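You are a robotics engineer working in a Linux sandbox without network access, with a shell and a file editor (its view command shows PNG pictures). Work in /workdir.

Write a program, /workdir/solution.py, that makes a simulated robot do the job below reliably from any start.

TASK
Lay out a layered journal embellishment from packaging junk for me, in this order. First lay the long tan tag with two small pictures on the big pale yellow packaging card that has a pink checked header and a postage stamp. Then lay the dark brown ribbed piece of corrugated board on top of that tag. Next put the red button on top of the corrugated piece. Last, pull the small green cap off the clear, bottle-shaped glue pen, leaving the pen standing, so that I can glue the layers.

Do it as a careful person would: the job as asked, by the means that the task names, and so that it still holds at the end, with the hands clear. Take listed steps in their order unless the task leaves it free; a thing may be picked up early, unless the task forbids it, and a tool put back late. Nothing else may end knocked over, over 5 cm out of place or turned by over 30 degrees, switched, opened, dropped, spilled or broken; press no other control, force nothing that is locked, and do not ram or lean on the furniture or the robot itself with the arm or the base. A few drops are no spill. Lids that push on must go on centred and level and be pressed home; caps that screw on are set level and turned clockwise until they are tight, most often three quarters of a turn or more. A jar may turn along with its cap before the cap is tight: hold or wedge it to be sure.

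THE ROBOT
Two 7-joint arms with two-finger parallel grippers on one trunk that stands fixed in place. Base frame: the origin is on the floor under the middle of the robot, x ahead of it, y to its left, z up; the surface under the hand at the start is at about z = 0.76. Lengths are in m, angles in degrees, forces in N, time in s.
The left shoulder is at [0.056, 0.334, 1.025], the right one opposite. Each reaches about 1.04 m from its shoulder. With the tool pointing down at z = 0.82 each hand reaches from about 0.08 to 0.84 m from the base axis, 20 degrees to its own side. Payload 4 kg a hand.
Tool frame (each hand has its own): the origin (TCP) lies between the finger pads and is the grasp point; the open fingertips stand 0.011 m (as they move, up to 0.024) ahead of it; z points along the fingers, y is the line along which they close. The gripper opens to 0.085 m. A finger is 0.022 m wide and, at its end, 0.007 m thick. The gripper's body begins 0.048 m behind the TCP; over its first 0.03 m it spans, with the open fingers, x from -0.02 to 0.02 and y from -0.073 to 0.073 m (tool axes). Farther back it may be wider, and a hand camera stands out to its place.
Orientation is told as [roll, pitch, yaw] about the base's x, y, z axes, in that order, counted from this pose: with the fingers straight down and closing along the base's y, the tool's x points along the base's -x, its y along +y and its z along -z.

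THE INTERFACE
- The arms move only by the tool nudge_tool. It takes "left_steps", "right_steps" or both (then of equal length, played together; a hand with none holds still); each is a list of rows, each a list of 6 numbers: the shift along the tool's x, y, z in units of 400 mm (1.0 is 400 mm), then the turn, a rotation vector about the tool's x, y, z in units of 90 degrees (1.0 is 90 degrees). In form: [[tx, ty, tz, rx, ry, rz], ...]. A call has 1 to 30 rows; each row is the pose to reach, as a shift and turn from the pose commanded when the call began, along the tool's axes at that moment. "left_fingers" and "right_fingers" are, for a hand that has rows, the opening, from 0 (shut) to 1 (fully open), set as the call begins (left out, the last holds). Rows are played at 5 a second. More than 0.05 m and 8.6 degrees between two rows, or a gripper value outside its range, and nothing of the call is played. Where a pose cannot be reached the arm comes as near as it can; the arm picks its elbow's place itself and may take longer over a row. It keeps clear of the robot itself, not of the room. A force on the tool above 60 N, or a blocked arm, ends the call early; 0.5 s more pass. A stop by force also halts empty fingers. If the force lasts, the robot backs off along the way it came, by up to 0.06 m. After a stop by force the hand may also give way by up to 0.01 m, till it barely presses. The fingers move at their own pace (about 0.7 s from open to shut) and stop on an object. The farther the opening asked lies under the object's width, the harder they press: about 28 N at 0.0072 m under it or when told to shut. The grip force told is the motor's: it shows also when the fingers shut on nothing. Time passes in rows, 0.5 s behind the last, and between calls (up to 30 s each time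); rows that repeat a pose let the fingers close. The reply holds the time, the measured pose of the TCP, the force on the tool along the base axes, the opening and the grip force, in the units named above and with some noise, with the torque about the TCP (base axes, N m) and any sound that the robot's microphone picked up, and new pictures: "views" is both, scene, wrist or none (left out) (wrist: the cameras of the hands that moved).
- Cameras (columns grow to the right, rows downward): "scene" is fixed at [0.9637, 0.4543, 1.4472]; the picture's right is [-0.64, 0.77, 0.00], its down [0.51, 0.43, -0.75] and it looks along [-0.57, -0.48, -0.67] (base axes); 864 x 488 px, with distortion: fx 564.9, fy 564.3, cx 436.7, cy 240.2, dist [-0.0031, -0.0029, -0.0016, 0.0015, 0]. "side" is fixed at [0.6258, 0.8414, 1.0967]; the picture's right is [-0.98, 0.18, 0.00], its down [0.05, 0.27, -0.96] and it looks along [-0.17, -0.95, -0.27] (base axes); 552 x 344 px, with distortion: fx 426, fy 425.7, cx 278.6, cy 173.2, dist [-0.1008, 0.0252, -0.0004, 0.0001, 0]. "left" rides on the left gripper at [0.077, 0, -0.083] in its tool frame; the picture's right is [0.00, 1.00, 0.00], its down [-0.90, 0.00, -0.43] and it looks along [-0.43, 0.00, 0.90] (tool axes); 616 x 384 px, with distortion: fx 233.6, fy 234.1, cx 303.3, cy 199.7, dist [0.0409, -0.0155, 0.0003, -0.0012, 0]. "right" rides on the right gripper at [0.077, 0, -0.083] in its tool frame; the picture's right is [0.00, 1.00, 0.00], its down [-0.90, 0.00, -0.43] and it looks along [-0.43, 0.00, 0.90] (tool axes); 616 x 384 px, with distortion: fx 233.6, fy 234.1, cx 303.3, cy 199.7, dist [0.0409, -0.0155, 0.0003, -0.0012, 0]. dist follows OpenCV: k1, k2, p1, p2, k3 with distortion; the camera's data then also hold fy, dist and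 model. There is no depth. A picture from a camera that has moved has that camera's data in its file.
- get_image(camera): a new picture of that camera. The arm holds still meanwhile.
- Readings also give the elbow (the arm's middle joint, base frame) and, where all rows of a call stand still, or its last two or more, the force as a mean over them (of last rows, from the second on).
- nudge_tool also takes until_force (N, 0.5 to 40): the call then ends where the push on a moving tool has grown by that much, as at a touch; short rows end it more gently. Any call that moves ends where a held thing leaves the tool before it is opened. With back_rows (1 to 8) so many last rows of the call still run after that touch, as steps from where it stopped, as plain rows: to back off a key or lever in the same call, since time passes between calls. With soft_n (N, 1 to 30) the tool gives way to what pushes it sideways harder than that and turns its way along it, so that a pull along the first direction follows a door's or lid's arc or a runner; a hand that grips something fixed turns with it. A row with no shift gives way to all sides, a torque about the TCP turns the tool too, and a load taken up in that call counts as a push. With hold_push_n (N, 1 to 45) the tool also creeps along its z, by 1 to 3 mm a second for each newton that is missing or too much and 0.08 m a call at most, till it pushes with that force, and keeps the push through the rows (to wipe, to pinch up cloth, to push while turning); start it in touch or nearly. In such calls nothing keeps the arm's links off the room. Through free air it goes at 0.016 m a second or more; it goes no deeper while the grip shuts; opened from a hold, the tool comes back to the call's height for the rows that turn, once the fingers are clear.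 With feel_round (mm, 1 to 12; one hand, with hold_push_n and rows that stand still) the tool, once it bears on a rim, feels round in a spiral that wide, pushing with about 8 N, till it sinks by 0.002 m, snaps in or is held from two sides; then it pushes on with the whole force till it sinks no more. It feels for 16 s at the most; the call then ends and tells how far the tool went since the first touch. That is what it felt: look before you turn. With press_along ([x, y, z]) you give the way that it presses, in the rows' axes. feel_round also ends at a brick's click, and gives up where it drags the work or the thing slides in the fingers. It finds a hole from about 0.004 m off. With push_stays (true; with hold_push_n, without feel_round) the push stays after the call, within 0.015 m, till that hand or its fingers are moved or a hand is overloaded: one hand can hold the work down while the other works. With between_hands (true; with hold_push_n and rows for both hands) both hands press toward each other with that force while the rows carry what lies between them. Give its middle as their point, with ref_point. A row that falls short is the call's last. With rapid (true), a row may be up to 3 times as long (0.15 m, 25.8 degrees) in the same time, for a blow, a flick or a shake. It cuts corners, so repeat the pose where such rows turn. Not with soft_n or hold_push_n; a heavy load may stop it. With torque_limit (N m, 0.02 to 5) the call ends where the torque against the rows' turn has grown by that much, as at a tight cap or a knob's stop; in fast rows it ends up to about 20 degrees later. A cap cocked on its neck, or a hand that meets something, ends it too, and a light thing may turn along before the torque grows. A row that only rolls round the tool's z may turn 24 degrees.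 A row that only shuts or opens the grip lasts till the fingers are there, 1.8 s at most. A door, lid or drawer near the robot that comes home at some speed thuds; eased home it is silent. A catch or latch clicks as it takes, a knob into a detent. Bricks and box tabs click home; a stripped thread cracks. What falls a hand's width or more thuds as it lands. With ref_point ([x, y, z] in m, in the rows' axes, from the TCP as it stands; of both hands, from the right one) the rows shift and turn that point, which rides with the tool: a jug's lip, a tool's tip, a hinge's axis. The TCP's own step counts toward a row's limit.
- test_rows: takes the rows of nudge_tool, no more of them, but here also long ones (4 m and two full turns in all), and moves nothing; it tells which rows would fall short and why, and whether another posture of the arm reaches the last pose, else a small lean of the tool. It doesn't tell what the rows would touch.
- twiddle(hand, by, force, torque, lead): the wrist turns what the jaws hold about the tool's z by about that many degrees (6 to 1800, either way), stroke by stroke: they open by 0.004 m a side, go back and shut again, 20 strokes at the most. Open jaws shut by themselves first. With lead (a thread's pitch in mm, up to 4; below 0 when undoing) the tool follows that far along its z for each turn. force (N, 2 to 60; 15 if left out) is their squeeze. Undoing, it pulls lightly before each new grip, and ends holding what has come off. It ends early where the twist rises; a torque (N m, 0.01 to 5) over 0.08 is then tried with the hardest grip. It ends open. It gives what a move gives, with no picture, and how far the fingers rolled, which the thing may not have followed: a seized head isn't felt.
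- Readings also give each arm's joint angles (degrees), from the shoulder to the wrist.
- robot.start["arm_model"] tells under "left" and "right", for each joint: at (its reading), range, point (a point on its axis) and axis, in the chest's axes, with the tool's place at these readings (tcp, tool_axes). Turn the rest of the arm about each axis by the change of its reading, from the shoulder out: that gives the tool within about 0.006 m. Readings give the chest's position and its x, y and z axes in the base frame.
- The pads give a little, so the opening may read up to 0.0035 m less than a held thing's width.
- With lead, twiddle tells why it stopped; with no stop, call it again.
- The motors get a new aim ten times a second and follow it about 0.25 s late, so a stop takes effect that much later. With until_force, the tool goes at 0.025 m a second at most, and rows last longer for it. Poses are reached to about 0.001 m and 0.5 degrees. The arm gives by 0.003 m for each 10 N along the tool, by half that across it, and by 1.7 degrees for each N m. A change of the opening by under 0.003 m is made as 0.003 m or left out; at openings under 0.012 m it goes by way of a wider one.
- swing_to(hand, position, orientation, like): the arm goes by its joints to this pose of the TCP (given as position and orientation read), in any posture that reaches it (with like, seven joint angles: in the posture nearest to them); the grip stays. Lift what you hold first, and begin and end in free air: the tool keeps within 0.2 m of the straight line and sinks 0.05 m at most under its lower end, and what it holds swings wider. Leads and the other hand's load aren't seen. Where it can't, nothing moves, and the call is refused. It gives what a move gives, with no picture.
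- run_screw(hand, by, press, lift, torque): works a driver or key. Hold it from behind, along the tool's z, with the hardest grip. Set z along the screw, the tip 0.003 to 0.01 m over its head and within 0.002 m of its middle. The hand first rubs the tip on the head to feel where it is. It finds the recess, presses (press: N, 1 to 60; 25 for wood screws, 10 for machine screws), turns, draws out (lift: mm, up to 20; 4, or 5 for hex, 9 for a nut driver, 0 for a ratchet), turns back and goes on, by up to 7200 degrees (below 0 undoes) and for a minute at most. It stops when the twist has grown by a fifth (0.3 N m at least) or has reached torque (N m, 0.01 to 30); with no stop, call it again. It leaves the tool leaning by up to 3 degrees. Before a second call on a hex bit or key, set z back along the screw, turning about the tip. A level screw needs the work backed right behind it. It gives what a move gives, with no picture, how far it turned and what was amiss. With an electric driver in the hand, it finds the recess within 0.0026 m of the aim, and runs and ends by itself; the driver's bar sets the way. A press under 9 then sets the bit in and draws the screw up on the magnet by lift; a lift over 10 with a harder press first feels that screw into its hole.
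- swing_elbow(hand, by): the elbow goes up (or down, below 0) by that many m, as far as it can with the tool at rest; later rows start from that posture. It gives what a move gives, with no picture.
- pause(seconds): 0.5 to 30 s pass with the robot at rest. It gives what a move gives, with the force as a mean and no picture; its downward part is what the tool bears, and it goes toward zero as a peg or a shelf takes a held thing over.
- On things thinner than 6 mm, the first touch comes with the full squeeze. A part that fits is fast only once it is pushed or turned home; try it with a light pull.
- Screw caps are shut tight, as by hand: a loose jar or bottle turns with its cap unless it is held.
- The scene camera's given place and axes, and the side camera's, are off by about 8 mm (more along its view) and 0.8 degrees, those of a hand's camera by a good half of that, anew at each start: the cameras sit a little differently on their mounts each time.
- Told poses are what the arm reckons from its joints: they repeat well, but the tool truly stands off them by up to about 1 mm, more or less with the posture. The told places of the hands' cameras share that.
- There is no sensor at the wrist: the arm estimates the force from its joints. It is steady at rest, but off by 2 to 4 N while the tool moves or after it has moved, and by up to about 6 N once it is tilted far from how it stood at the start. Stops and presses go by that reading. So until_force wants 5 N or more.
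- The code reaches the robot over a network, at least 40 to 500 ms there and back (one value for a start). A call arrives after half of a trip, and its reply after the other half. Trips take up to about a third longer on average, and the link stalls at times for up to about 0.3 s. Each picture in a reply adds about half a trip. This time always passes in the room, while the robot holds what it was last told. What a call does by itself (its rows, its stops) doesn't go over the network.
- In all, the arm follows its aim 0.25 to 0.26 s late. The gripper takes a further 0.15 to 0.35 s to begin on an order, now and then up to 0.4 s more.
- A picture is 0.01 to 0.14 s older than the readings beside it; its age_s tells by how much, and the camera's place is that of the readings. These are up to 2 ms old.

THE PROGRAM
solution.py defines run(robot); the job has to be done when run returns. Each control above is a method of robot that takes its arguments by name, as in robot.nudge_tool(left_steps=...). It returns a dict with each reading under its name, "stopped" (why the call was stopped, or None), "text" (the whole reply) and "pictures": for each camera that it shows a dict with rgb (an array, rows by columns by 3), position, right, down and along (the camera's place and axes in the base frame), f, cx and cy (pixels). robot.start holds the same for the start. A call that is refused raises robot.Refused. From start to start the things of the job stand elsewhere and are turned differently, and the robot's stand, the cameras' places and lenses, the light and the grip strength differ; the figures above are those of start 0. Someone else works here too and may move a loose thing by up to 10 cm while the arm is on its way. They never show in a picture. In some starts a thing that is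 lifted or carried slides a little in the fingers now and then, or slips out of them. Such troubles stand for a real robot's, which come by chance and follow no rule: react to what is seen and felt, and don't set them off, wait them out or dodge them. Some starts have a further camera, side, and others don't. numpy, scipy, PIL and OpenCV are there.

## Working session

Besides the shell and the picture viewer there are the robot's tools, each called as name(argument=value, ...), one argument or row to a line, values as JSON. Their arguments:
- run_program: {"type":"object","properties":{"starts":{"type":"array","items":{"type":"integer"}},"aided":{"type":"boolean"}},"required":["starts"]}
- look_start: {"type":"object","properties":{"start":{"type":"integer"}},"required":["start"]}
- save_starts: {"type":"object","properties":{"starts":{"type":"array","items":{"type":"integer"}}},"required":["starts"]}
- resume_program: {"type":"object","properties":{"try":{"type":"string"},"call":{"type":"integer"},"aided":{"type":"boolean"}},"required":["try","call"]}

Start 0 reads:
time_s: 0.0
left_position: [0.4601, 0.2896, 1.0364]
left_orientation: [0.0, -0.1, 0.0]
left_wrist_force: [0.0, 0.0, 0.0]
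left_torque: [0.0, 0.0, 0.0]
left_grip_width: 0.0853
left_gripper_force: 0.1
left_joint angles: [-41.2, 30.2, -73.8, 90.9, 29.3, 81.1, 144.8]
left_elbow: [0.209, 0.474, 1.3909]
right_position: [0.4273, -0.1691, 1.0637]
right_orientation: [0.0, 0.0, 0.0]
right_wrist_force: [0.0, 0.0, 0.0]
right_torque: [0.0, 0.0, 0.0]
right_grip_width: 0.0853
right_gripper_force: 0.1
right_joint angles: [-9.8, 17.9, -45.3, 87.5, 12.8, 80.0, 143.6]
right_elbow: [0.1819, -0.3579, 1.427]
chest position: [0.0, 0.0, 1.0246]
chest axes: [[1.0, -0.0002, 0.0], [0.0002, 1.0, 0.0], [0.0, 0.0, 1.0]]
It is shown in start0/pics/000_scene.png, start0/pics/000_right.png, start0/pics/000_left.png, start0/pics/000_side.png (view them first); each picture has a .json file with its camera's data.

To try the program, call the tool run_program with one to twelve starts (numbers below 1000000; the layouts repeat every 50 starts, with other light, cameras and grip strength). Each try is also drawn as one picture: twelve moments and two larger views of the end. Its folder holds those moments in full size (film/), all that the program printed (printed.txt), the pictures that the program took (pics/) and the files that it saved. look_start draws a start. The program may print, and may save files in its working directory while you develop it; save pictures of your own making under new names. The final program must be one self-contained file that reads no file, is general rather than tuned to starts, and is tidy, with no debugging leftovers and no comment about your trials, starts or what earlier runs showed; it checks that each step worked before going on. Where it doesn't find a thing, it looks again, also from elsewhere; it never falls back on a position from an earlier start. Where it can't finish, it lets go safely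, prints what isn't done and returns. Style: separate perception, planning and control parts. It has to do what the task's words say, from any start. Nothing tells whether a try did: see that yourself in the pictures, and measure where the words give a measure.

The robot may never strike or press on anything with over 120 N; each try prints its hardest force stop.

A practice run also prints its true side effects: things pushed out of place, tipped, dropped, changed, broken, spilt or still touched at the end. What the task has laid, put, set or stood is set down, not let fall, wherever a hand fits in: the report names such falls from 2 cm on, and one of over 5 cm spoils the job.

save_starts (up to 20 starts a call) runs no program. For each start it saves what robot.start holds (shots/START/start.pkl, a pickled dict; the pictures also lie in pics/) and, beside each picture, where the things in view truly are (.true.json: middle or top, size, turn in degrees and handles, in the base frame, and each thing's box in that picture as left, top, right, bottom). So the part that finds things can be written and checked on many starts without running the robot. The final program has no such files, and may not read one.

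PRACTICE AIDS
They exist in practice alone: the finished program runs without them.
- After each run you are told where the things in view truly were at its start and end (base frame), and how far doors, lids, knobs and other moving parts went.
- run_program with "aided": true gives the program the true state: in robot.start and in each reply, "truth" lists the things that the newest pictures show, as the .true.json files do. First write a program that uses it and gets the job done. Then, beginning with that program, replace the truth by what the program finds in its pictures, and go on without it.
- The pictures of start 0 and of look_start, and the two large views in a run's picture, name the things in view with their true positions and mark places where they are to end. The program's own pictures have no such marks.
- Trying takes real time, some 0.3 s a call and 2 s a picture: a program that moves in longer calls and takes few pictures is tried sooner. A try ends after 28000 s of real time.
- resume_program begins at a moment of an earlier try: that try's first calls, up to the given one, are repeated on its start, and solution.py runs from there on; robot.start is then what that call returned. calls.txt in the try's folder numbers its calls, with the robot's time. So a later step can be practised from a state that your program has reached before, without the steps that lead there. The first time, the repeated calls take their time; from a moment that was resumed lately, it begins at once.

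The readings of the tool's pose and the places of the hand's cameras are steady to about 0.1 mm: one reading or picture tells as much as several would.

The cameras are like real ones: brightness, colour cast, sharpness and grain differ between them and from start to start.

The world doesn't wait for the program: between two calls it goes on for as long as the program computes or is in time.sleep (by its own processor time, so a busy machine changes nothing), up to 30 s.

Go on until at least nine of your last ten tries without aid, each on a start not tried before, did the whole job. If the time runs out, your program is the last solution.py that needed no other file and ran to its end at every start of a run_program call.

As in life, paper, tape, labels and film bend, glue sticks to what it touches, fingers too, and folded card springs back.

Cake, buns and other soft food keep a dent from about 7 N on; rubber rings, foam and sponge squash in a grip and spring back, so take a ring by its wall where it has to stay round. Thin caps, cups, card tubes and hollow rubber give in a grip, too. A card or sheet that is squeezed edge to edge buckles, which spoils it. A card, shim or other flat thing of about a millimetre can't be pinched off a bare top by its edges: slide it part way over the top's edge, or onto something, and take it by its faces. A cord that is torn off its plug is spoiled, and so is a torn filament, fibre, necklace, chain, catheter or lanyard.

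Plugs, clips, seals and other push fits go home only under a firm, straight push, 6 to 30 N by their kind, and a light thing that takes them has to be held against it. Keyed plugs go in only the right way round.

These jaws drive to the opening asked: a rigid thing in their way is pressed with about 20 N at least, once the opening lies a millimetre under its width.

```bash
cd /workdir; ls -laR . | head -60; cat start0/pics/*.json; nproc; free -g; python3 -V; pip list 2>/dev/null
```

```text
.:
total 16
drwxr-xr-x  4 agent agent 4096 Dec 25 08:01 .
drwxr-xr-x 22 root  root  4096 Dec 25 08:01 ..
drwxr-xr-x  2 agent agent 4096 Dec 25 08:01 pics
drwxr-xr-x  3 agent agent 4096 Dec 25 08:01 start0

./pics:
total 8
drwxr-xr-x 2 agent agent 4096 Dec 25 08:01 .
drwxr-xr-x 4 agent agent 4096 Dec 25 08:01 ..

./start0:
total 12
drwxr-xr-x 3 agent agent 4096 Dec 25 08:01 .
drwxr-xr-x 4 agent agent 4096 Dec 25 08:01 ..
drwxr-xr-x 2 agent agent 4096 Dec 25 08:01 pics

./start0/pics:
total 1524
drwxr-xr-x 2 agent agent   4096 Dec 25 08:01 .
drwxr-xr-x 3 agent agent   4096 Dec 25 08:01 ..
-rw-r--r-- 1 agent agent    271 Jan  1  1970 000_left.json
-rw-r--r-- 1 agent agent 310439 Jan  1  1970 000_left.png
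-rw-r--r-- 1 agent agent    275 Jan  1  1970 000_right.json
-rw-r--r-- 1 agent agent 372379 Jan  1  1970 000_right.png
-rw-r--r-- 1 agent agent    277 Jan  1  1970 000_scene.json
-rw-r--r-- 1 agent agent 575540 Jan  1  1970 000_scene.png
-rw-r--r-- 1 agent agent    276 Jan  1  1970 000_side.json
-rw-r--r-- 1 agent agent 272694 Jan  1  1970 000_side.png
{"position": [0.3823, 0.2885, 1.1191], "right": [-0.0001, 1.0, 0.0], "down": [0.9027, 0.0001, 0.4303], "along": [0.4303, 0.0002, -0.9027], "f": 233.6, "cx": 303.3, "cy": 199.7, "fy": 234.1, "dist": [0.0409, -0.0155, 0.0003, -0.0012, 0], "model": "radial", "age_s": 0.078}{"position": [0.3507, -0.1694, 1.1465], "right": [0.0009, 1.0, 0.0006], "down": [0.9033, -0.0011, 0.4291], "along": [0.4291, 0.0002, -0.9033], "f": 233.6, "cx": 303.3, "cy": 199.7, "fy": 234.1, "dist": [0.0409, -0.0155, 0.0003, -0.0012, 0], "model": "radial", "age_s": 0.071}{"position": [0.9637, 0.4543, 1.4472], "right": [-0.6396, 0.7687, 0.0], "down": [0.5112, 0.4253, -0.7469], "along": [-0.5741, -0.4777, -0.665], "f": 564.9, "cx": 436.7, "cy": 240.2, "fy": 564.3, "dist": [-0.0031, -0.0029, -0.0016, 0.0015, 0], "model": "radial", "age_s": 0.101}{"position": [0.6258, 0.8414, 1.0967], "right": [-0.9834, 0.1814, 0.0], "down": [0.0496, 0.269, -0.9618], "along": [-0.1745, -0.9459, -0.2736], "f": 426.0, "cx": 278.6, "cy": 173.2, "fy": 425.7, "dist": [-0.1008, 0.0252, -0.0004, 0.0001, 0], "model": "radial", "age_s": 0.098}2
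               total        used        free      shared  buff/cache   available
Mem:               3           0           3           0           0           3
Swap:              0           0           0
Python 3.13.15
```

View /workdir/start0/pics/000_scene.png

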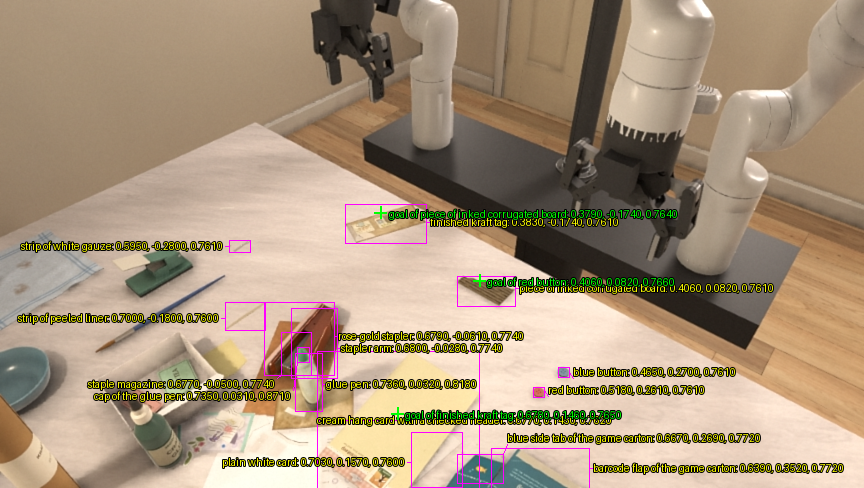

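View /workdir/start0/pics/000_right.png

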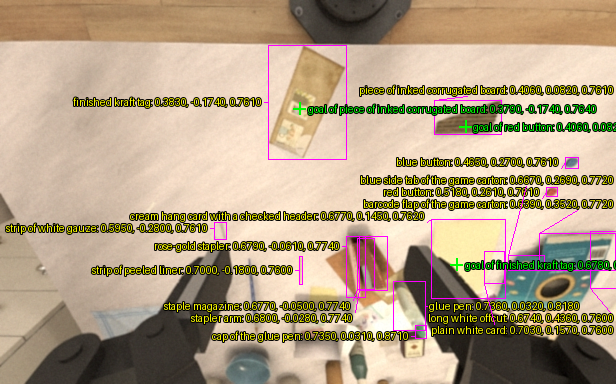

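View /workdir/start0/pics/000_left.png

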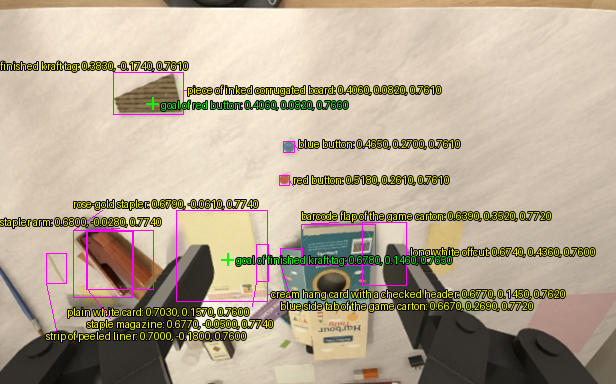

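View /workdir/start0/pics/000_side.png

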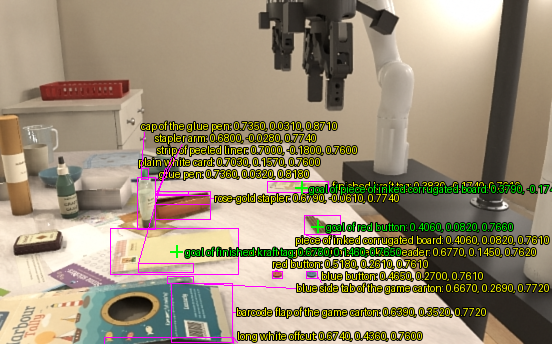

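save_starts(
  starts=[0,1,2,3,4,5,6,7,8,9,10,11,12,13,14,15,16,17,18,19],
)

```text
shots/0: start.pkl, pics/000_scene.true.json, pics/000_right.true.json, pics/000_left.true.json, pics/000_side.true.json
shots/1: start.pkl, pics/000_scene.true.json, pics/000_right.true.json, pics/000_left.true.json, pics/000_side.true.json
shots/2: start.pkl, pics/000_scene.true.json, pics/000_right.true.json, pics/000_left.true.json, pics/000_side.true.json
shots/3: start.pkl, pics/000_scene.true.json, pics/000_right.true.json, pics/000_left.true.json, pics/000_side.true.json
shots/4: start.pkl, pics/000_scene.true.json, pics/000_right.true.json, pics/000_left.true.json, pics/000_side.true.json
shots/5: start.pkl, pics/000_scene.true.json, pics/000_right.true.json, pics/000_left.true.json, pics/000_side.true.json
shots/6: start.pkl, pics/000_scene.true.json, pics/000_right.true.json, pics/000_left.true.json, pics/000_side.true.json
shots/7: start.pkl, pics/000_scene.true.json, pics/000_right.true.json, pics/000_left.true.json, pics/000_side.true.json
shots/8: start.pkl, pics/000_scene.true.json, pics/000_right.true.json, pics/000_left.true.json, pics/000_side.true.json
shots/9: start.pkl, pics/000_scene.true.json, pics/000_right.true.json, pics/000_left.true.json, pics/000_side.true.json
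shots/10: start.pkl, pics/000_scene.true.json, pics/000_right.true.json, pics/000_left.true.json, pics/000_side.true.json
shots/11: start.pkl, pics/000_scene.true.json, pics/000_right.true.json, pics/000_left.true.json, pics/000_side.true.json
shots/12: start.pkl, pics/000_scene.true.json, pics/000_right.true.json, pics/000_left.true.json, pics/000_side.true.json
shots/13: start.pkl, pics/000_scene.true.json, pics/000_right.true.json, pics/000_left.true.json, pics/000_side.true.json
shots/14: start.pkl, pics/000_scene.true.json, pics/000_right.true.json, pics/000_left.true.json, pics/000_side.true.json
shots/15: start.pkl, pics/000_scene.true.json, pics/000_right.true.json, pics/000_left.true.json, pics/000_side.true.json
shots/16: start.pkl, pics/000_scene.true.json, pics/000_right.true.json, pics/000_left.true.json, pics/000_side.true.json
shots/17: start.pkl, pics/000_scene.true.json, pics/000_right.true.json, pics/000_left.true.json, pics/000_side.true.json
shots/18: start.pkl, pics/000_scene.true.json, pics/000_right.true.json, pics/000_left.true.json, pics/000_side.true.json
shots/19: start.pkl, pics/000_scene.true.json, pics/000_right.true.json, pics/000_left.true.json, pics/000_side.true.json
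```

```bash
cd /workdir; ls shots/0 shots/0/pics; cat shots/0/pics/000_scene.true.json; echo; python3 -c "
import pickle
d=pickle.load(open('shots/0/start.pkl','rb'))
for k,v in d.items():
    if k=='pictures':
        for c,p in v.items(): print(c,{a:(b if a!='rgb' else b.shape) for a,b in p.items()})
    else: print(k,':',v)
"; python3 -c "
import numpy,scipy,cv2,PIL;print(numpy.__version__,scipy.__version__,cv2.__version__,PIL.__version__)"; python3 -c "import matplotlib"; python3 -c "import sklearn"; which gcc
```

```text
shots/0:
pics
start.pkl

shots/0/pics:
000_left.json
000_left.png
000_left.true.json
000_right.json
000_right.png
000_right.true.json
000_scene.json
000_scene.png
000_scene.true.json
000_side.json
000_side.png
000_side.true.json
{"time_s": 0.0, "things": [{"name": "finished kraft tag", "centre": [0.383, -0.174, 0.761], "size": [0.152, 0.065, 0.003], "yaw": -24.0, "tilt": 0, "foot_top_z": [0.76, 0.763], "box": [345, 204, 426, 243]}, {"name": "cream hang card with a checked header", "centre": [0.677, 0.145, 0.762], "size": [0.125, 0.209, 0.0], "yaw": -85.0, "tilt": 1, "foot_top_z": [0.76, 0.764], "box": [317, 351, 479, 493]}, {"name": "piece of inked corrugated board", "centre": [0.406, 0.082, 0.761], "size": [0.049, 0.099, 0.004], "yaw": -157.0, "tilt": 1, "foot_top_z": [0.758, 0.764], "box": [457, 276, 515, 306]}, {"name": "red button", "centre": [0.518, 0.261, 0.761], "size": [0.016, 0.016, 0.003], "yaw": 160.0, "tilt": 0, "foot_top_z": [0.76, 0.763], "box": [533, 387, 544, 397]}, {"name": "glue pen", "centre": [0.736, 0.032, 0.818], "size": [0.036, 0.029, 0.114], "yaw": -116.0, "tilt": 1, "foot_top_z": [0.761, 0.875], "box": [295, 353, 322, 411]}, {"name": "blue button", "centre": [0.465, 0.27, 0.761], "size": [0.017, 0.017, 0.003], "yaw": -90.0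, "tilt": 0, "foot_top_z": [0.76, 0.763], "box": [558, 367, 569, 377]}, {"name": "barcode flap of the game carton", "centre": [0.639, 0.352, 0.772], "moves": "turns", "axis": [-0.11, 0.99, -0.01], "pivot": [0.672, 0.354, 0.778], "now": -0.0, "shut_open": [-5.0, 150.0], "box": [491, 448, 589, 493]}, {"name": "blue side tab of the game carton", "centre": [0.667, 0.269, 0.772], "moves": "turns", "axis": [-0.17, 0.93, 0.34], "pivot": [0.682, 0.269, 0.771], "now": -0.0, "shut_open": [-5.0, 150.0], "box": [457, 454, 503, 483]}, {"name": "strip of white gauze", "centre": [0.595, -0.28, 0.761], "corners": [[0.617, -0.353, 0.76], [0.607, -0.206, 0.762], [0.573, -0.21, 0.761], [0.581, -0.355, 0.76]], "top_z": 0.764, "own_corners": [[0.573, -0.21, 0.761], [0.581, -0.355, 0.76], [0.617, -0.353, 0.76], [0.607, -0.206, 0.762]], "lies_open": 0.96, "box": [229, 240, 250, 252]}, {"name": "long white offcut", "centre": [0.674, 0.436, 0.76], "size": [0.077, 0.151, 0.0], "yaw": -89.0, "tilt": 0, "foot_top_z": [0.76, 0.76]}, {"name": "plain white card", "centre": [0.703, 0.157, 0.76], "size": [0.124, 0.122, 0.0], "yaw": -97.0, "tilt": 0, "foot_top_z": [0.76, 0.761], "box": [411, 432, 462, 487]}, {"name": "rose-gold stapler", "centre": [0.679, -0.061, 0.774], "size": [0.14, 0.028, 0.029], "yaw": 13.0, "tilt": 90, "foot_top_z": [0.76, 0.788], "box": [264, 302, 334, 375]}, {"name": "staple magazine", "centre": [0.677, -0.05, 0.774], "moves": "turns", "axis": [0.0, 0.0, -1.0], "pivot": [0.621, -0.065, 0.774], "now": -0.0, "shut_open": [0.0, 4.0], "box": [281, 332, 311, 375]}, {"name": "strip of peeled liner", "centre": [0.7, -0.18, 0.76], "size": [0.006, 0.075, 0.0], "yaw": -90.0, "tilt": 0, "foot_top_z": [0.76, 0.761], "box": [225, 302, 265, 330]}, {"name": "stapler arm", "centre": [0.68, -0.028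, 0.774], "moves": "turns", "axis": [0.0, 0.0, -1.0], "pivot": [0.621, -0.065, 0.774], "now": -0.0, "shut_open": [0.0, 7.0], "box": [291, 308, 337, 378]}, {"name": "cap of the glue pen", "centre": [0.735, 0.031, 0.871], "size": [0.014, 0.014, 0.019], "yaw": -116.0, "tilt": 1, "foot_top_z": [0.862, 0.881], "box": [297, 347, 309, 362]}]}
stopped : None
text : time_s: 0.0
left_position: [0.4601, 0.2896, 1.0364]
left_orientation: [0.0, -0.1, 0.0]
left_wrist_force: [0.0, 0.0, 0.0]
left_torque: [0.0, 0.0, 0.0]
left_grip_width: 0.0853
left_gripper_force: 0.1
left_joint angles: [-41.2, 30.2, -73.8, 90.9, 29.3, 81.1, 144.8]
left_elbow: [0.209, 0.474, 1.3909]
right_position: [0.4273, -0.1691, 1.0637]
right_orientation: [0.0, 0.0, 0.0]
right_wrist_force: [0.0, 0.0, 0.0]
right_torque: [0.0, 0.0, 0.0]
right_grip_width: 0.0853
right_gripper_force: 0.1
right_joint angles: [-9.8, 17.9, -45.3, 87.5, 12.8, 80.0, 143.6]
right_elbow: [0.1819, -0.3579, 1.427]
chest position: [0.0, 0.0, 1.0246]
chest axes: [[1.0, -0.0002, 0.0], [0.0002, 1.0, 0.0], [0.0, 0.0, 1.0]]
time_s : 0.0
left_position : [0.4601, 0.2896, 1.0364]
left_orientation : [0.0, -0.1, 0.0]
left_wrist_force : [0.0, 0.0, 0.0]
left_torque : [0.0, 0.0, 0.0]
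left_grip_width : 0.0853
left_gripper_force : 0.1
left_joint angles : [-41.2, 30.2, -73.8, 90.9, 29.3, 81.1, 144.8]
left_elbow : [0.209, 0.474, 1.3909]
right_position : [0.4273, -0.1691, 1.0637]
right_orientation : [0.0, 0.0, 0.0]
right_wrist_force : [0.0, 0.0, 0.0]
right_torque : [0.0, 0.0, 0.0]
right_grip_width : 0.0853
right_gripper_force : 0.1
right_joint angles : [-9.8, 17.9, -45.3, 87.5, 12.8, 80.0, 143.6]
right_elbow : [0.1819, -0.3579, 1.427]
chest position : [0.0, 0.0, 1.0246]
chest axes : [[1.0, -0.0002, 0.0], [0.0002, 1.0, 0.0], [0.0, 0.0, 1.0]]
scene {'position': array([0.9637, 0.4543, 1.4472]), 'right': array([-0.6396,  0.7687,  0.    ]), 'down': array([ 0.5112,  0.4253, -0.7469]), 'along': array([-0.5741, -0.4777, -0.665 ]), 'f': 564.9, 'cx': 436.7, 'cy': 240.2, 'fy': 564.3, 'dist': array([-0.0031, -0.0029, -0.0016,  0.0015,  0.    ]), 'model': 'radial', 'age_s': 0.101, 'rgb': (488, 864, 3)}
right {'position': array([ 0.3507, -0.1694,  1.1465]), 'right': array([9.e-04, 1.e+00, 6.e-04]), 'down': array([ 0.9033, -0.0011,  0.4291]), 'along': array([ 4.291e-01,  2.000e-04, -9.033e-01]), 'f': 233.6, 'cx': 303.3, 'cy': 199.7, 'fy': 234.1, 'dist': array([ 0.0409, -0.0155,  0.0003, -0.0012,  0.    ]), 'model': 'radial', 'age_s': 0.071, 'rgb': (384, 616, 3)}
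left {'position': array([0.3823, 0.2885, 1.1191]), 'right': array([-1.e-04,  1.e+00,  0.e+00]), 'down': array([9.027e-01, 1.000e-04, 4.303e-01]), 'along': array([ 4.303e-01,  2.000e-04, -9.027e-01]), 'f': 233.6, 'cx': 303.3, 'cy': 199.7, 'fy': 234.1, 'dist': array([ 0.0409, -0.0155,  0.0003, -0.0012,  0.    ]), 'model': 'radial', 'age_s': 0.078, 'rgb': (384, 616, 3)}
side {'position': array([0.6258, 0.8414, 1.0967]), 'right': array([-0.9834,  0.1814,  0.    ]), 'down': array([ 0.0496,  0.269 , -0.9618]), 'along': array([-0.1745, -0.9459, -0.2736]), 'f': 426.0, 'cx': 278.6, 'cy': 173.2, 'fy': 425.7, 'dist': array([-1.008e-01,  2.520e-02, -4.000e-04,  1.000e-04,  0.000e+00]), 'model': 'radial', 'age_s': 0.098, 'rgb': (344, 552, 3)}
arm_model : {'left': {'at': [-41.25, 30.22, -73.82, 90.95, 29.33, 81.06, 144.79], 'range': [[-175.0, 175.0], [-126.0, 126.0], [-175.0, 175.0], [2.0, 145.0], [-175.0, 175.0], [-117.0, 117.0], [-175.0, 175.0]], 'point': [[0.06, 0.33, -0.1284], [0.0565, 0.334, 0.0], [0.1319, 0.4087, 0.1818], [0.2087, 0.4736, 0.3667], [0.3743, 0.3503, 0.3375], [0.4597, 0.2899, 0.3212], [0.4598, 0.2897, 0.1537]], 'axis': [[0.0, 0.0, -1.0], [-0.6593, 0.7519, 0.0], [0.3784, 0.3319, 0.8641], [0.4402, 0.7566, -0.4834], [0.8079, -0.5688, -0.1545], [0.5757, 0.8176, 0.0006], [0.0011, -0.0001, -1.0]], 'slides': [False, False, False, False, False, False, False], 'tcp': [0.46, 0.2897, 0.0117], 'tool_axes': [[-1.0, -0.0009, -0.0011], [-0.0009, 1.0, -0.0001], [0.0011, -0.0001, -1.0]]}, 'right': {'at': [-9.76, 17.92, -45.33, 87.48, 12.8, 79.98, 143.57], 'range': [[-175.0, 175.0], [-126.0, 126.0], [-175.0, 175.0], [2.0, 145.0], [-175.0, 175.0], [-117.0, 117.0], [-175.0, 175.0]], 'point': [[0.06, -0.33, -0.1284], [0.0591, -0.3353, 0.0], [0.1218, -0.3526, 0.2002], [0.1821, -0.3584,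 0.4017], [0.3438, -0.2314, 0.3668], [0.4276, -0.1693, 0.3484], [0.4274, -0.1691, 0.1809]], 'axis': [[0.0, 0.0, 1.0], [0.1695, 0.9855, 0.0], [-0.3033, 0.0521, -0.9515], [-0.5478, 0.8075, 0.2188], [-0.7923, -0.5847, 0.1742], [-0.5937, 0.8047, 0.0008], [0.0006, -0.0005, 1.0]], 'slides': [False, False, False, False, False, False, False], 'tcp': [0.4273, -0.169, 0.0389], 'tool_axes': [[-1.0, 0.0002, 0.0006], [0.0002, 1.0, 0.0005], [-0.0006, 0.0005, -1.0]]}}
2.3.5 1.16.1 4.12.0 12.3.0Traceback (most recent call last):
  File "<string>", line 1, in <module>
    import matplotlib
ModuleNotFoundError: No module named 'matplotlib'
Traceback (most recent call last):
  File "<string>", line 1, in <module>
    import sklearn
ModuleNotFoundError: No module named 'sklearn'
which: no gcc in (/usr/local/sbin:/usr/local/bin:/usr/sbin:/usr/bin:/sbin:/bin)
```

save_starts(
  starts=[20,21,22,23,24,25,26,27,28,29],
)

```text
shots/20: start.pkl, pics/000_scene.true.json, pics/000_right.true.json, pics/000_left.true.json, pics/000_side.true.json
shots/21: start.pkl, pics/000_scene.true.json, pics/000_right.true.json, pics/000_left.true.json, pics/000_side.true.json
shots/22: start.pkl, pics/000_scene.true.json, pics/000_right.true.json, pics/000_left.true.json, pics/000_side.true.json
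shots/23: start.pkl, pics/000_scene.true.json, pics/000_right.true.json, pics/000_left.true.json, pics/000_side.true.json
shots/24: start.pkl, pics/000_scene.true.json, pics/000_right.true.json, pics/000_left.true.json, pics/000_side.true.json
shots/25: start.pkl, pics/000_scene.true.json, pics/000_right.true.json, pics/000_left.true.json, pics/000_side.true.json
shots/26: start.pkl, pics/000_scene.true.json, pics/000_right.true.json, pics/000_left.true.json, pics/000_side.true.json
shots/27: start.pkl, pics/000_scene.true.json, pics/000_right.true.json, pics/000_left.true.json, pics/000_side.true.json
shots/28: start.pkl, pics/000_scene.true.json, pics/000_right.true.json, pics/000_left.true.json, pics/000_side.true.json
shots/29: start.pkl, pics/000_scene.true.json, pics/000_right.true.json, pics/000_left.true.json, pics/000_side.true.json
```

```bash
cd /workdir; mkdir -p dev; cat > dev/mont.py <<'E'
import cv2,sys,numpy as np
def mont(files,out,cols=2,w=None):
    ims=[cv2.imread(f) if isinstance(f,str) else f for f in files]
    if w: ims=[cv2.resize(i,(w,int(i.shape[0]*w/i.shape[1])),interpolation=cv2.INTER_AREA if w<i.shape[1] else cv2.INTER_CUBIC) for i in ims]
    H=max(i.shape[0] for i in ims);W=max(i.shape[1] for i in ims)
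    rows=(len(ims)+cols-1)//cols
    M=np.zeros((rows*H,cols*W,3),np.uint8)
    for k,i in enumerate(ims): M[k//cols*H:k//cols*H+i.shape[0],k%cols*W:k%cols*W+i.shape[1]]=i
    cv2.imwrite(out,M)
if __name__=='__main__':
    mont(sys.argv[4:],sys.argv[1],int(sys.argv[2]),int(sys.argv[3]) or None)
E
python3 dev/mont.py /tmp/a.png 2 0 shots/{0,1,2,3,4,5}/pics/000_scene.png
python3 dev/mont.py /tmp/b.png 3 0 shots/{0,1,2}/pics/000_right.png shots/{0,1,2}/pics/000_left.png shots/{0,1,2}/pics/000_side.png
python3 - <<'E'
import json,pickle
names=['finished kraft tag','cream hang card with a checked header','piece of inked corrugated board','red button','blue button','glue pen','cap of the glue pen']
T={}
for s in range(30):
    d={}
    for c in ['scene','left','right','side']:
        for t in json.load(open(f'shots/{s}/pics/000_{c}.true.json'))['things']: d[t['name']]=t
    T[s]=d
for n in names:
    print(n)
    for s in range(30):
        t=T[s].get(n)
        print('  ',s,t and (t['centre'],t['size'],t['yaw'],t['tilt'],t['foot_top_z']))
print(set(n for s in T for n in T[s]))
E
```

```text
finished kraft tag
   0 ([0.383, -0.174, 0.761], [0.152, 0.065, 0.003], -24.0, 0, [0.76, 0.763])
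   1 ([0.533, -0.178, 0.761], [0.152, 0.065, 0.003], 150.0, 0, [0.76, 0.763])
   2 ([0.362, -0.156, 0.761], [0.152, 0.065, 0.003], -13.0, 0, [0.76, 0.763])
   3 ([0.513, -0.299, 0.761], [0.152, 0.065, 0.003], -117.0, 0, [0.76, 0.763])
   4 ([0.474, -0.16, 0.761], [0.152, 0.065, 0.003], 14.0, 0, [0.76, 0.763])
   5 ([0.419, -0.226, 0.761], [0.152, 0.065, 0.003], 37.0, 0, [0.76, 0.763])
   6 ([0.442, 0.048, 0.761], [0.152, 0.065, 0.003], 60.0, 0, [0.76, 0.763])
   7 ([0.532, -0.2, 0.761], [0.152, 0.065, 0.003], 56.0, 0, [0.76, 0.763])
   8 ([0.612, -0.168, 0.761], [0.152, 0.065, 0.003], -106.0, 0, [0.76, 0.763])
   9 ([0.434, -0.27, 0.761], [0.152, 0.065, 0.003], -91.0, 0, [0.76, 0.763])
   10 ([0.451, -0.205, 0.761], [0.152, 0.065, 0.003], 147.0, 0, [0.76, 0.763])
   11 ([0.49, -0.142, 0.761], [0.152, 0.065, 0.003], -45.0, 0, [0.76, 0.763])
   12 ([0.437, -0.211, 0.761], [0.152, 0.065, 0.003], -158.0, 0, [0.76, 0.763])
   13 ([0.417, -0.234, 0.761], [0.152, 0.065, 0.003], 137.0, 0, [0.76, 0.763])
   14 ([0.499, -0.245, 0.761], [0.152, 0.065, 0.003], -110.0, 0, [0.76, 0.763])
   15 ([0.527, -0.122, 0.761], [0.152, 0.065, 0.003], -127.0, 0, [0.76, 0.763])
   16 ([0.477, -0.128, 0.761], [0.152, 0.065, 0.003], 85.0, 0, [0.76, 0.763])
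   17 ([0.389, -0.351, 0.761], [0.152, 0.065, 0.003], -75.0, 0, [0.76, 0.763])
   18 ([0.416, -0.12, 0.761], [0.152, 0.065, 0.003], 29.0, 0, [0.76, 0.763])
   19 ([0.532, -0.283, 0.761], [0.152, 0.065, 0.003], 75.0, 0, [0.76, 0.763])
   20 ([0.434, -0.294, 0.761], [0.152, 0.065, 0.003], 52.0, 0, [0.76, 0.763])
   21 ([0.468, 0.011, 0.761], [0.152, 0.065, 0.003], 7.0, 0, [0.76, 0.763])
   22 ([0.508, -0.226, 0.761], [0.152, 0.065, 0.003], 180.0, 0, [0.76, 0.763])
   23 ([0.571, -0.045, 0.761], [0.152, 0.065, 0.003], -101.0, 0, [0.76, 0.763])
   24 ([0.408, -0.07, 0.761], [0.152, 0.065, 0.003], -3.0, 0, [0.76, 0.763])
   25 ([0.36, -0.364, 0.761], [0.152, 0.065, 0.003], 166.0, 0, [0.76, 0.763])
   26 ([0.464, -0.256, 0.761], [0.152, 0.065, 0.003], -46.0, 0, [0.76, 0.763])
   27 ([0.532, -0.399, 0.761], [0.152, 0.065, 0.003], -165.0, 0, [0.76, 0.763])
   28 ([0.565, -0.134, 0.761], [0.152, 0.065, 0.003], -46.0, 0, [0.76, 0.763])
   29 ([0.514, -0.287, 0.761], [0.152, 0.065, 0.003], -47.0, 0, [0.76, 0.763])
cream hang card with a checked header
   0 ([0.677, 0.145, 0.762], [0.125, 0.209, 0.0], -85.0, 1, [0.76, 0.764])
   1 ([0.727, 0.145, 0.762], [0.125, 0.209, 0.0], -85.0, 1, [0.76, 0.764])
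   2 ([0.677, 0.145, 0.762], [0.125, 0.209, 0.0], -85.0, 1, [0.76, 0.764])
   3 ([0.727, 0.145, 0.762], [0.125, 0.209, 0.0], -85.0, 1, [0.76, 0.764])
   4 ([0.777, 0.145, 0.762], [0.125, 0.209, 0.0], -85.0, 1, [0.76, 0.764])
   5 ([0.727, 0.095, 0.762], [0.125, 0.209, 0.0], -85.0, 1, [0.76, 0.764])
   6 ([0.727, 0.195, 0.762], [0.125, 0.209, 0.0], -85.0, 1, [0.76, 0.764])
   7 ([0.777, 0.145, 0.762], [0.125, 0.209, 0.0], -85.0, 1, [0.76, 0.764])
   8 ([0.777, 0.145, 0.762], [0.125, 0.209, 0.0], -85.0, 1, [0.76, 0.764])
   9 ([0.727, 0.095, 0.762], [0.125, 0.209, 0.0], -85.0, 1, [0.76, 0.764])
   10 ([0.727, 0.195, 0.762], [0.125, 0.209, 0.0], -85.0, 1, [0.76, 0.764])
   11 ([0.677, 0.145, 0.762], [0.125, 0.209, 0.0], -85.0, 1, [0.76, 0.764])
   12 ([0.727, 0.095, 0.762], [0.125, 0.209, 0.0], -85.0, 1, [0.76, 0.764])
   13 ([0.727, 0.195, 0.762], [0.125, 0.209, 0.0], -85.0, 1, [0.76, 0.764])
   14 ([0.727, 0.145, 0.762], [0.125, 0.209, 0.0], -85.0, 1, [0.76, 0.764])
   15 ([0.777, 0.095, 0.762], [0.125, 0.209, 0.0], -85.0, 1, [0.76, 0.764])
   16 ([0.727, 0.095, 0.762], [0.125, 0.209, 0.0], -85.0, 1, [0.76, 0.764])
   17 ([0.727, 0.145, 0.762], [0.125, 0.209, 0.0], -85.0, 1, [0.76, 0.764])
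   18 ([0.727, 0.095, 0.762], [0.125, 0.209, 0.0], -85.0, 1, [0.76, 0.764])
   19 ([0.777, 0.145, 0.762], [0.125, 0.209, 0.0], -85.0, 1, [0.76, 0.764])
   20 ([0.727, 0.145, 0.762], [0.125, 0.209, 0.0], -85.0, 1, [0.76, 0.764])
   21 ([0.727, 0.145, 0.762], [0.125, 0.209, 0.0], -85.0, 1, [0.76, 0.764])
   22 ([0.777, 0.145, 0.762], [0.125, 0.209, 0.0], -85.0, 1, [0.76, 0.764])
   23 ([0.727, 0.145, 0.762], [0.125, 0.209, 0.0], -85.0, 1, [0.76, 0.764])
   24 ([0.727, 0.095, 0.762], [0.125, 0.209, 0.0], -85.0, 1, [0.76, 0.764])
   25 ([0.677, 0.095, 0.762], [0.125, 0.209, 0.0], -85.0, 1, [0.76, 0.764])
   26 ([0.777, 0.145, 0.762], [0.125, 0.209, 0.0], -85.0, 1, [0.76, 0.764])
   27 ([0.727, 0.095, 0.762], [0.125, 0.209, 0.0], -85.0, 1, [0.76, 0.764])
   28 ([0.727, 0.095, 0.762], [0.125, 0.209, 0.0], -85.0, 1, [0.76, 0.764])
   29 ([0.727, 0.095, 0.762], [0.125, 0.209, 0.0], -85.0, 1, [0.76, 0.764])
piece of inked corrugated board
   0 ([0.406, 0.082, 0.761], [0.049, 0.099, 0.004], -157.0, 1, [0.758, 0.764])
   1 ([0.459, 0.124, 0.761], [0.049, 0.099, 0.004], -48.0, 1, [0.758, 0.764])
   2 ([0.418, 0.221, 0.761], [0.049, 0.099, 0.004], 176.0, 1, [0.758, 0.764])
   3 ([0.58, 0.306, 0.761], [0.049, 0.099, 0.004], -89.0, 1, [0.758, 0.764])
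   4 ([0.483, -0.04, 0.761], [0.049, 0.099, 0.004], 47.0, 1, [0.758, 0.764])
   5 ([0.446, 0.168, 0.761], [0.049, 0.099, 0.004], 171.0, 1, [0.758, 0.764])
   6 ([0.562, 0.267, 0.761], [0.049, 0.099, 0.004], -71.0, 1, [0.758, 0.764])
   7 ([0.558, -0.068, 0.761], [0.049, 0.099, 0.004], -62.0, 1, [0.758, 0.764])
   8 ([0.613, 0.061, 0.761], [0.049, 0.099, 0.004], -79.0, 1, [0.758, 0.764])
   9 ([0.575, -0.133, 0.761], [0.049, 0.099, 0.004], 37.0, 1, [0.758, 0.764])
   10 ([0.551, -0.016, 0.761], [0.049, 0.099, 0.004], 22.0, 1, [0.758, 0.764])
   11 ([0.402, 0.162, 0.761], [0.049, 0.099, 0.004], -133.0, 1, [0.758, 0.764])
   12 ([0.487, 0.063, 0.761], [0.049, 0.099, 0.004], -51.0, 1, [0.758, 0.764])
   13 ([0.437, 0.143, 0.761], [0.049, 0.099, 0.004], 150.0, 1, [0.758, 0.764])
   14 ([0.551, 0.111, 0.761], [0.049, 0.099, 0.004], -100.0, 1, [0.758, 0.764])
   15 ([0.499, 0.102, 0.761], [0.049, 0.099, 0.004], 125.0, 1, [0.758, 0.764])
   16 ([0.413, 0.231, 0.761], [0.049, 0.099, 0.004], 10.0, 1, [0.758, 0.764])
   17 ([0.583, -0.066, 0.761], [0.049, 0.099, 0.004], -11.0, 1, [0.758, 0.764])
   18 ([0.443, 0.061, 0.761], [0.049, 0.099, 0.004], 43.0, 1, [0.758, 0.764])
   19 ([0.433, 0.27, 0.761], [0.049, 0.099, 0.004], 6.0, 1, [0.758, 0.764])
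   20 ([0.403, -0.012, 0.761], [0.049, 0.099, 0.004], -179.0, 1, [0.758, 0.764])
   21 ([0.456, 0.313, 0.761], [0.049, 0.099, 0.004], -151.0, 1, [0.758, 0.764])
   22 ([0.52, 0.032, 0.761], [0.049, 0.099, 0.004], 142.0, 1, [0.758, 0.764])
   23 ([0.587, 0.279, 0.761], [0.049, 0.099, 0.004], 109.0, 1, [0.758, 0.764])
   24 ([0.439, 0.301, 0.761], [0.049, 0.099, 0.004], -135.0, 1, [0.758, 0.764])
   25 ([0.529, 0.265, 0.761], [0.049, 0.099, 0.004], 64.0, 1, [0.758, 0.764])
   26 ([0.451, 0.237, 0.761], [0.049, 0.099, 0.004], 52.0, 1, [0.758, 0.764])
   27 ([0.446, 0.021, 0.761], [0.049, 0.099, 0.004], 93.0, 1, [0.758, 0.764])
   28 ([0.399, 0.211, 0.761], [0.049, 0.099, 0.004], -171.0, 1, [0.758, 0.764])
   29 ([0.467, -0.003, 0.761], [0.049, 0.099, 0.004], 164.0, 1, [0.758, 0.764])
red button
   0 ([0.518, 0.261, 0.761], [0.016, 0.016, 0.003], 160.0, 0, [0.76, 0.763])
   1 ([0.434, -0.139, 0.761], [0.016, 0.016, 0.003], 161.0, 0, [0.76, 0.763])
   2 ([0.307, -0.06, 0.761], [0.016, 0.016, 0.003], 90.0, 0, [0.76, 0.763])
   3 ([0.595, 0.051, 0.761], [0.016, 0.016, 0.003], -5.0, 0, [0.76, 0.763])
   4 ([0.579, -0.198, 0.761], [0.016, 0.016, 0.003], -8.0, 0, [0.76, 0.763])
   5 ([0.557, 0.03, 0.761], [0.016, 0.016, 0.003], 169.0, 0, [0.76, 0.763])
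   6 ([0.577, 0.133, 0.761], [0.016, 0.016, 0.003], 33.0, 0, [0.76, 0.763])
   7 ([0.611, 0.058, 0.761], [0.016, 0.016, 0.003], 123.0, 0, [0.76, 0.763])
   8 ([0.615, 0.253, 0.761], [0.016, 0.016, 0.003], -139.0, 0, [0.76, 0.763])
   9 ([0.531, 0.032, 0.761], [0.016, 0.016, 0.003], -70.0, 0, [0.76, 0.763])
   10 ([0.45, 0.197, 0.761], [0.016, 0.016, 0.003], 172.0, 0, [0.76, 0.763])
   11 ([0.42, 0.255, 0.761], [0.016, 0.016, 0.003], 147.0, 0, [0.76, 0.763])
   12 ([0.528, 0.183, 0.761], [0.016, 0.016, 0.003], -91.0, 0, [0.76, 0.763])
   13 ([0.411, -0.04, 0.761], [0.016, 0.016, 0.003], 143.0, 0, [0.76, 0.763])
   14 ([0.375, 0.031, 0.761], [0.016, 0.016, 0.003], -109.0, 0, [0.76, 0.763])
   15 ([0.643, -0.022, 0.761], [0.016, 0.016, 0.003], 133.0, 0, [0.76, 0.763])
   16 ([0.395, -0.122, 0.761], [0.016, 0.016, 0.003], -89.0, 0, [0.76, 0.763])
   17 ([0.401, 0.172, 0.761], [0.016, 0.016, 0.003], 39.0, 0, [0.76, 0.763])
   18 ([0.432, -0.203, 0.761], [0.016, 0.016, 0.003], 163.0, 0, [0.76, 0.763])
   19 ([0.442, 0.012, 0.761], [0.016, 0.016, 0.003], -82.0, 0, [0.76, 0.763])
   20 ([0.595, 0.167, 0.761], [0.016, 0.016, 0.003], 177.0, 0, [0.76, 0.763])
   21 ([0.383, 0.127, 0.761], [0.016, 0.016, 0.003], 29.0, 0, [0.76, 0.763])
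   22 ([0.581, 0.126, 0.761], [0.016, 0.016, 0.003], 23.0, 0, [0.76, 0.763])
   23 ([0.49, 0.034, 0.761], [0.016, 0.016, 0.003], -177.0, 0, [0.76, 0.763])
   24 ([0.574, 0.129, 0.761], [0.016, 0.016, 0.003], 149.0, 0, [0.76, 0.763])
   25 ([0.52, -0.23, 0.761], [0.016, 0.016, 0.003], -156.0, 0, [0.76, 0.763])
   26 ([0.464, 0.134, 0.761], [0.016, 0.016, 0.003], 74.0, 0, [0.76, 0.763])
   27 ([0.54, -0.093, 0.761], [0.016, 0.016, 0.003], -28.0, 0, [0.76, 0.763])
   28 ([0.45, 0.163, 0.761], [0.016, 0.016, 0.003], 38.0, 0, [0.76, 0.763])
   29 ([0.387, -0.16, 0.761], [0.016, 0.016, 0.003], 54.0, 0, [0.76, 0.763])
blue button
   0 ([0.465, 0.27, 0.761], [0.017, 0.017, 0.003], -90.0, 0, [0.76, 0.763])
   1 ([0.515, 0.27, 0.761], [0.017, 0.017, 0.003], -90.0, 0, [0.76, 0.763])
   2 ([0.465, 0.27, 0.761], [0.017, 0.017, 0.003], -90.0, 0, [0.76, 0.763])
   3 ([0.515, 0.27, 0.761], [0.017, 0.017, 0.003], -90.0, 0, [0.76, 0.763])
   4 ([0.565, 0.27, 0.761], [0.017, 0.017, 0.003], -90.0, 0, [0.76, 0.763])
   5 ([0.515, 0.22, 0.761], [0.017, 0.017, 0.003], -90.0, 0, [0.76, 0.763])
   6 ([0.515, 0.32, 0.761], [0.017, 0.017, 0.003], -90.0, 0, [0.76, 0.763])
   7 ([0.565, 0.27, 0.761], [0.017, 0.017, 0.003], -90.0, 0, [0.76, 0.763])
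   8 ([0.565, 0.27, 0.761], [0.017, 0.017, 0.003], -90.0, 0, [0.76, 0.763])
   9 ([0.515, 0.22, 0.761], [0.017, 0.017, 0.003], -90.0, 0, [0.76, 0.763])
   10 ([0.515, 0.32, 0.761], [0.017, 0.017, 0.003], -90.0, 0, [0.76, 0.763])
   11 ([0.465, 0.27, 0.761], [0.017, 0.017, 0.003], -90.0, 0, [0.76, 0.763])
   12 ([0.515, 0.22, 0.761], [0.017, 0.017, 0.003], -90.0, 0, [0.76, 0.763])
   13 ([0.515, 0.32, 0.761], [0.017, 0.017, 0.003], -90.0, 0, [0.76, 0.763])
   14 ([0.515, 0.27, 0.761], [0.017, 0.017, 0.003], -90.0, 0, [0.76, 0.763])
   15 ([0.565, 0.22, 0.761], [0.017, 0.017, 0.003], -90.0, 0, [0.76, 0.763])
   16 ([0.515, 0.22, 0.761], [0.017, 0.017, 0.003], -90.0, 0, [0.76, 0.763])
   17 ([0.515, 0.27, 0.761], [0.017, 0.017, 0.003], -90.0, 0, [0.76, 0.763])
   18 ([0.515, 0.22, 0.761], [0.017, 0.017, 0.003], -90.0, 0, [0.76, 0.763])
   19 ([0.565, 0.27, 0.761], [0.017, 0.017, 0.003], -90.0, 0, [0.76, 0.763])
   20 ([0.515, 0.27, 0.761], [0.017, 0.017, 0.003], -90.0, 0, [0.76, 0.763])
   21 ([0.515, 0.27, 0.761], [0.017, 0.017, 0.003], -90.0, 0, [0.76, 0.763])
   22 ([0.565, 0.27, 0.761], [0.017, 0.017, 0.003], -90.0, 0, [0.76, 0.763])
   23 ([0.515, 0.27, 0.761], [0.017, 0.017, 0.003], -90.0, 0, [0.76, 0.763])
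   24 ([0.515, 0.22, 0.761], [0.017, 0.017, 0.003], -90.0, 0, [0.76, 0.763])
   25 ([0.465, 0.22, 0.761], [0.017, 0.017, 0.003], -90.0, 0, [0.76, 0.763])
   26 ([0.565, 0.27, 0.761], [0.017, 0.017, 0.003], -90.0, 0, [0.76, 0.763])
   27 ([0.515, 0.22, 0.761], [0.017, 0.017, 0.003], -90.0, 0, [0.76, 0.763])
   28 ([0.515, 0.22, 0.761], [0.017, 0.017, 0.003], -90.0, 0, [0.76, 0.763])
   29 ([0.515, 0.22, 0.761], [0.017, 0.017, 0.003], -90.0, 0, [0.76, 0.763])
glue pen
   0 ([0.736, 0.032, 0.818], [0.036, 0.029, 0.114], -116.0, 1, [0.761, 0.875])
   1 ([0.786, 0.032, 0.818], [0.036, 0.029, 0.114], -116.0, 1, [0.761, 0.875])
   2 ([0.736, 0.032, 0.818], [0.036, 0.029, 0.114], -116.0, 1, [0.761, 0.875])
   3 ([0.786, 0.032, 0.818], [0.036, 0.029, 0.114], -116.0, 1, [0.761, 0.875])
   4 ([0.836, 0.032, 0.818], [0.036, 0.029, 0.114], -116.0, 1, [0.761, 0.875])
   5 ([0.786, -0.018, 0.818], [0.036, 0.029, 0.114], -116.0, 1, [0.761, 0.875])
   6 ([0.786, 0.082, 0.818], [0.036, 0.029, 0.114], -116.0, 1, [0.761, 0.875])
   7 ([0.836, 0.032, 0.818], [0.036, 0.029, 0.114], -116.0, 1, [0.761, 0.875])
   8 ([0.836, 0.032, 0.818], [0.036, 0.029, 0.114], -116.0, 1, [0.761, 0.875])
   9 ([0.786, -0.018, 0.818], [0.036, 0.029, 0.114], -116.0, 1, [0.761, 0.875])
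   10 ([0.786, 0.082, 0.818], [0.036, 0.029, 0.114], -116.0, 1, [0.761, 0.875])
   11 ([0.736, 0.032, 0.818], [0.036, 0.029, 0.114], -116.0, 1, [0.761, 0.875])
   12 ([0.786, -0.018, 0.818], [0.036, 0.029, 0.114], -116.0, 1, [0.761, 0.875])
   13 ([0.786, 0.082, 0.818], [0.036, 0.029, 0.114], -116.0, 1, [0.761, 0.875])
   14 ([0.786, 0.032, 0.818], [0.036, 0.029, 0.114], -116.0, 1, [0.761, 0.875])
   15 ([0.836, -0.018, 0.818], [0.036, 0.029, 0.114], -116.0, 1, [0.761, 0.875])
   16 ([0.786, -0.018, 0.818], [0.036, 0.029, 0.114], -116.0, 1, [0.761, 0.875])
   17 ([0.786, 0.032, 0.818], [0.036, 0.029, 0.114], -116.0, 1, [0.761, 0.875])
   18 ([0.786, -0.018, 0.818], [0.036, 0.029, 0.114], -116.0, 1, [0.761, 0.875])
   19 ([0.836, 0.032, 0.818], [0.036, 0.029, 0.114], -116.0, 1, [0.761, 0.875])
   20 ([0.786, 0.032, 0.818], [0.036, 0.029, 0.114], -116.0, 1, [0.761, 0.875])
   21 ([0.786, 0.032, 0.818], [0.036, 0.029, 0.114], -116.0, 1, [0.761, 0.875])
   22 ([0.836, 0.032, 0.818], [0.036, 0.029, 0.114], -116.0, 1, [0.761, 0.875])
   23 ([0.786, 0.032, 0.818], [0.036, 0.029, 0.114], -116.0, 1, [0.761, 0.875])
   24 ([0.786, -0.018, 0.818], [0.036, 0.029, 0.114], -116.0, 1, [0.761, 0.875])
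   25 ([0.736, -0.018, 0.818], [0.036, 0.029, 0.114], -116.0, 1, [0.761, 0.875])
   26 ([0.836, 0.032, 0.818], [0.036, 0.029, 0.114], -116.0, 1, [0.761, 0.875])
   27 ([0.786, -0.018, 0.818], [0.036, 0.029, 0.114], -116.0, 1, [0.761, 0.875])
   28 ([0.786, -0.018, 0.818], [0.036, 0.029, 0.114], -116.0, 1, [0.761, 0.875])
   29 ([0.786, -0.018, 0.818], [0.036, 0.029, 0.114], -116.0, 1, [0.761, 0.875])
cap of the glue pen
   0 ([0.735, 0.031, 0.871], [0.014, 0.014, 0.019], -116.0, 1, [0.862, 0.881])
   1 ([0.785, 0.031, 0.871], [0.014, 0.014, 0.019], -116.0, 1, [0.862, 0.881])
   2 ([0.735, 0.031, 0.871], [0.014, 0.014, 0.019], -116.0, 1, [0.862, 0.881])
   3 ([0.785, 0.031, 0.871], [0.014, 0.014, 0.019], -116.0, 1, [0.862, 0.881])
   4 ([0.835, 0.031, 0.871], [0.014, 0.014, 0.019], -116.0, 1, [0.862, 0.881])
   5 None
   6 None
   7 ([0.835, 0.031, 0.871], [0.014, 0.014, 0.019], -116.0, 1, [0.862, 0.881])
   8 ([0.835, 0.031, 0.871], [0.014, 0.014, 0.019], -116.0, 1, [0.862, 0.881])
   9 None
   10 ([0.785, 0.081, 0.871], [0.014, 0.014, 0.019], -116.0, 1, [0.862, 0.881])
   11 ([0.735, 0.031, 0.871], [0.014, 0.014, 0.019], -116.0, 1, [0.862, 0.881])
   12 ([0.785, -0.019, 0.871], [0.014, 0.014, 0.019], -116.0, 1, [0.862, 0.881])
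   13 ([0.785, 0.081, 0.871], [0.014, 0.014, 0.019], -116.0, 1, [0.862, 0.881])
   14 ([0.785, 0.031, 0.871], [0.014, 0.014, 0.019], -116.0, 1, [0.862, 0.881])
   15 ([0.835, -0.019, 0.871], [0.014, 0.014, 0.019], -116.0, 1, [0.862, 0.881])
   16 ([0.785, -0.019, 0.871], [0.014, 0.014, 0.019], -116.0, 1, [0.862, 0.881])
   17 ([0.785, 0.031, 0.871], [0.014, 0.014, 0.019], -116.0, 1, [0.862, 0.881])
   18 ([0.785, -0.019, 0.871], [0.014, 0.014, 0.019], -116.0, 1, [0.862, 0.881])
   19 ([0.835, 0.031, 0.871], [0.014, 0.014, 0.019], -116.0, 1, [0.862, 0.881])
   20 ([0.785, 0.031, 0.871], [0.014, 0.014, 0.019], -116.0, 1, [0.862, 0.881])
   21 ([0.785, 0.031, 0.871], [0.014, 0.014, 0.019], -116.0, 1, [0.862, 0.881])
   22 None
   23 ([0.785, 0.031, 0.871], [0.014, 0.014, 0.019], -116.0, 1, [0.862, 0.881])
   24 ([0.785, -0.019, 0.871], [0.014, 0.014, 0.019], -116.0, 1, [0.862, 0.881])
   25 ([0.735, -0.019, 0.871], [0.014, 0.014, 0.019], -116.0, 1, [0.862, 0.881])
   26 ([0.835, 0.031, 0.871], [0.014, 0.014, 0.019], -116.0, 1, [0.862, 0.881])
   27 None
   28 ([0.785, -0.019, 0.871], [0.014, 0.014, 0.019], -116.0, 1, [0.862, 0.881])
   29 ([0.785, -0.019, 0.871], [0.014, 0.014, 0.019], -116.0, 1, [0.862, 0.881])
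{'flattened game carton', 'short white slip of paper', 'plum-headed sticker card sealed in its sleeve', 'art brush', 'strip of peeled liner', 'cream hang card with a checked header', 'barcode flap of the game carton', 'finished kraft tag', 'windmill postage stamp', 'pale yellow card', 'red button', 'blue side tab of the game carton', 'strip of white gauze', 'rose-gold stapler', 'brown kraft card', 'staple magazine', 'glue pen', 'blue button', 'long white offcut', 'cap of the glue pen', 'plain white card', 'punch lever', 'one-hole punch', 'blank manila tag', 'aged tan card', 'stapler arm', 'piece of inked corrugated board'}
```

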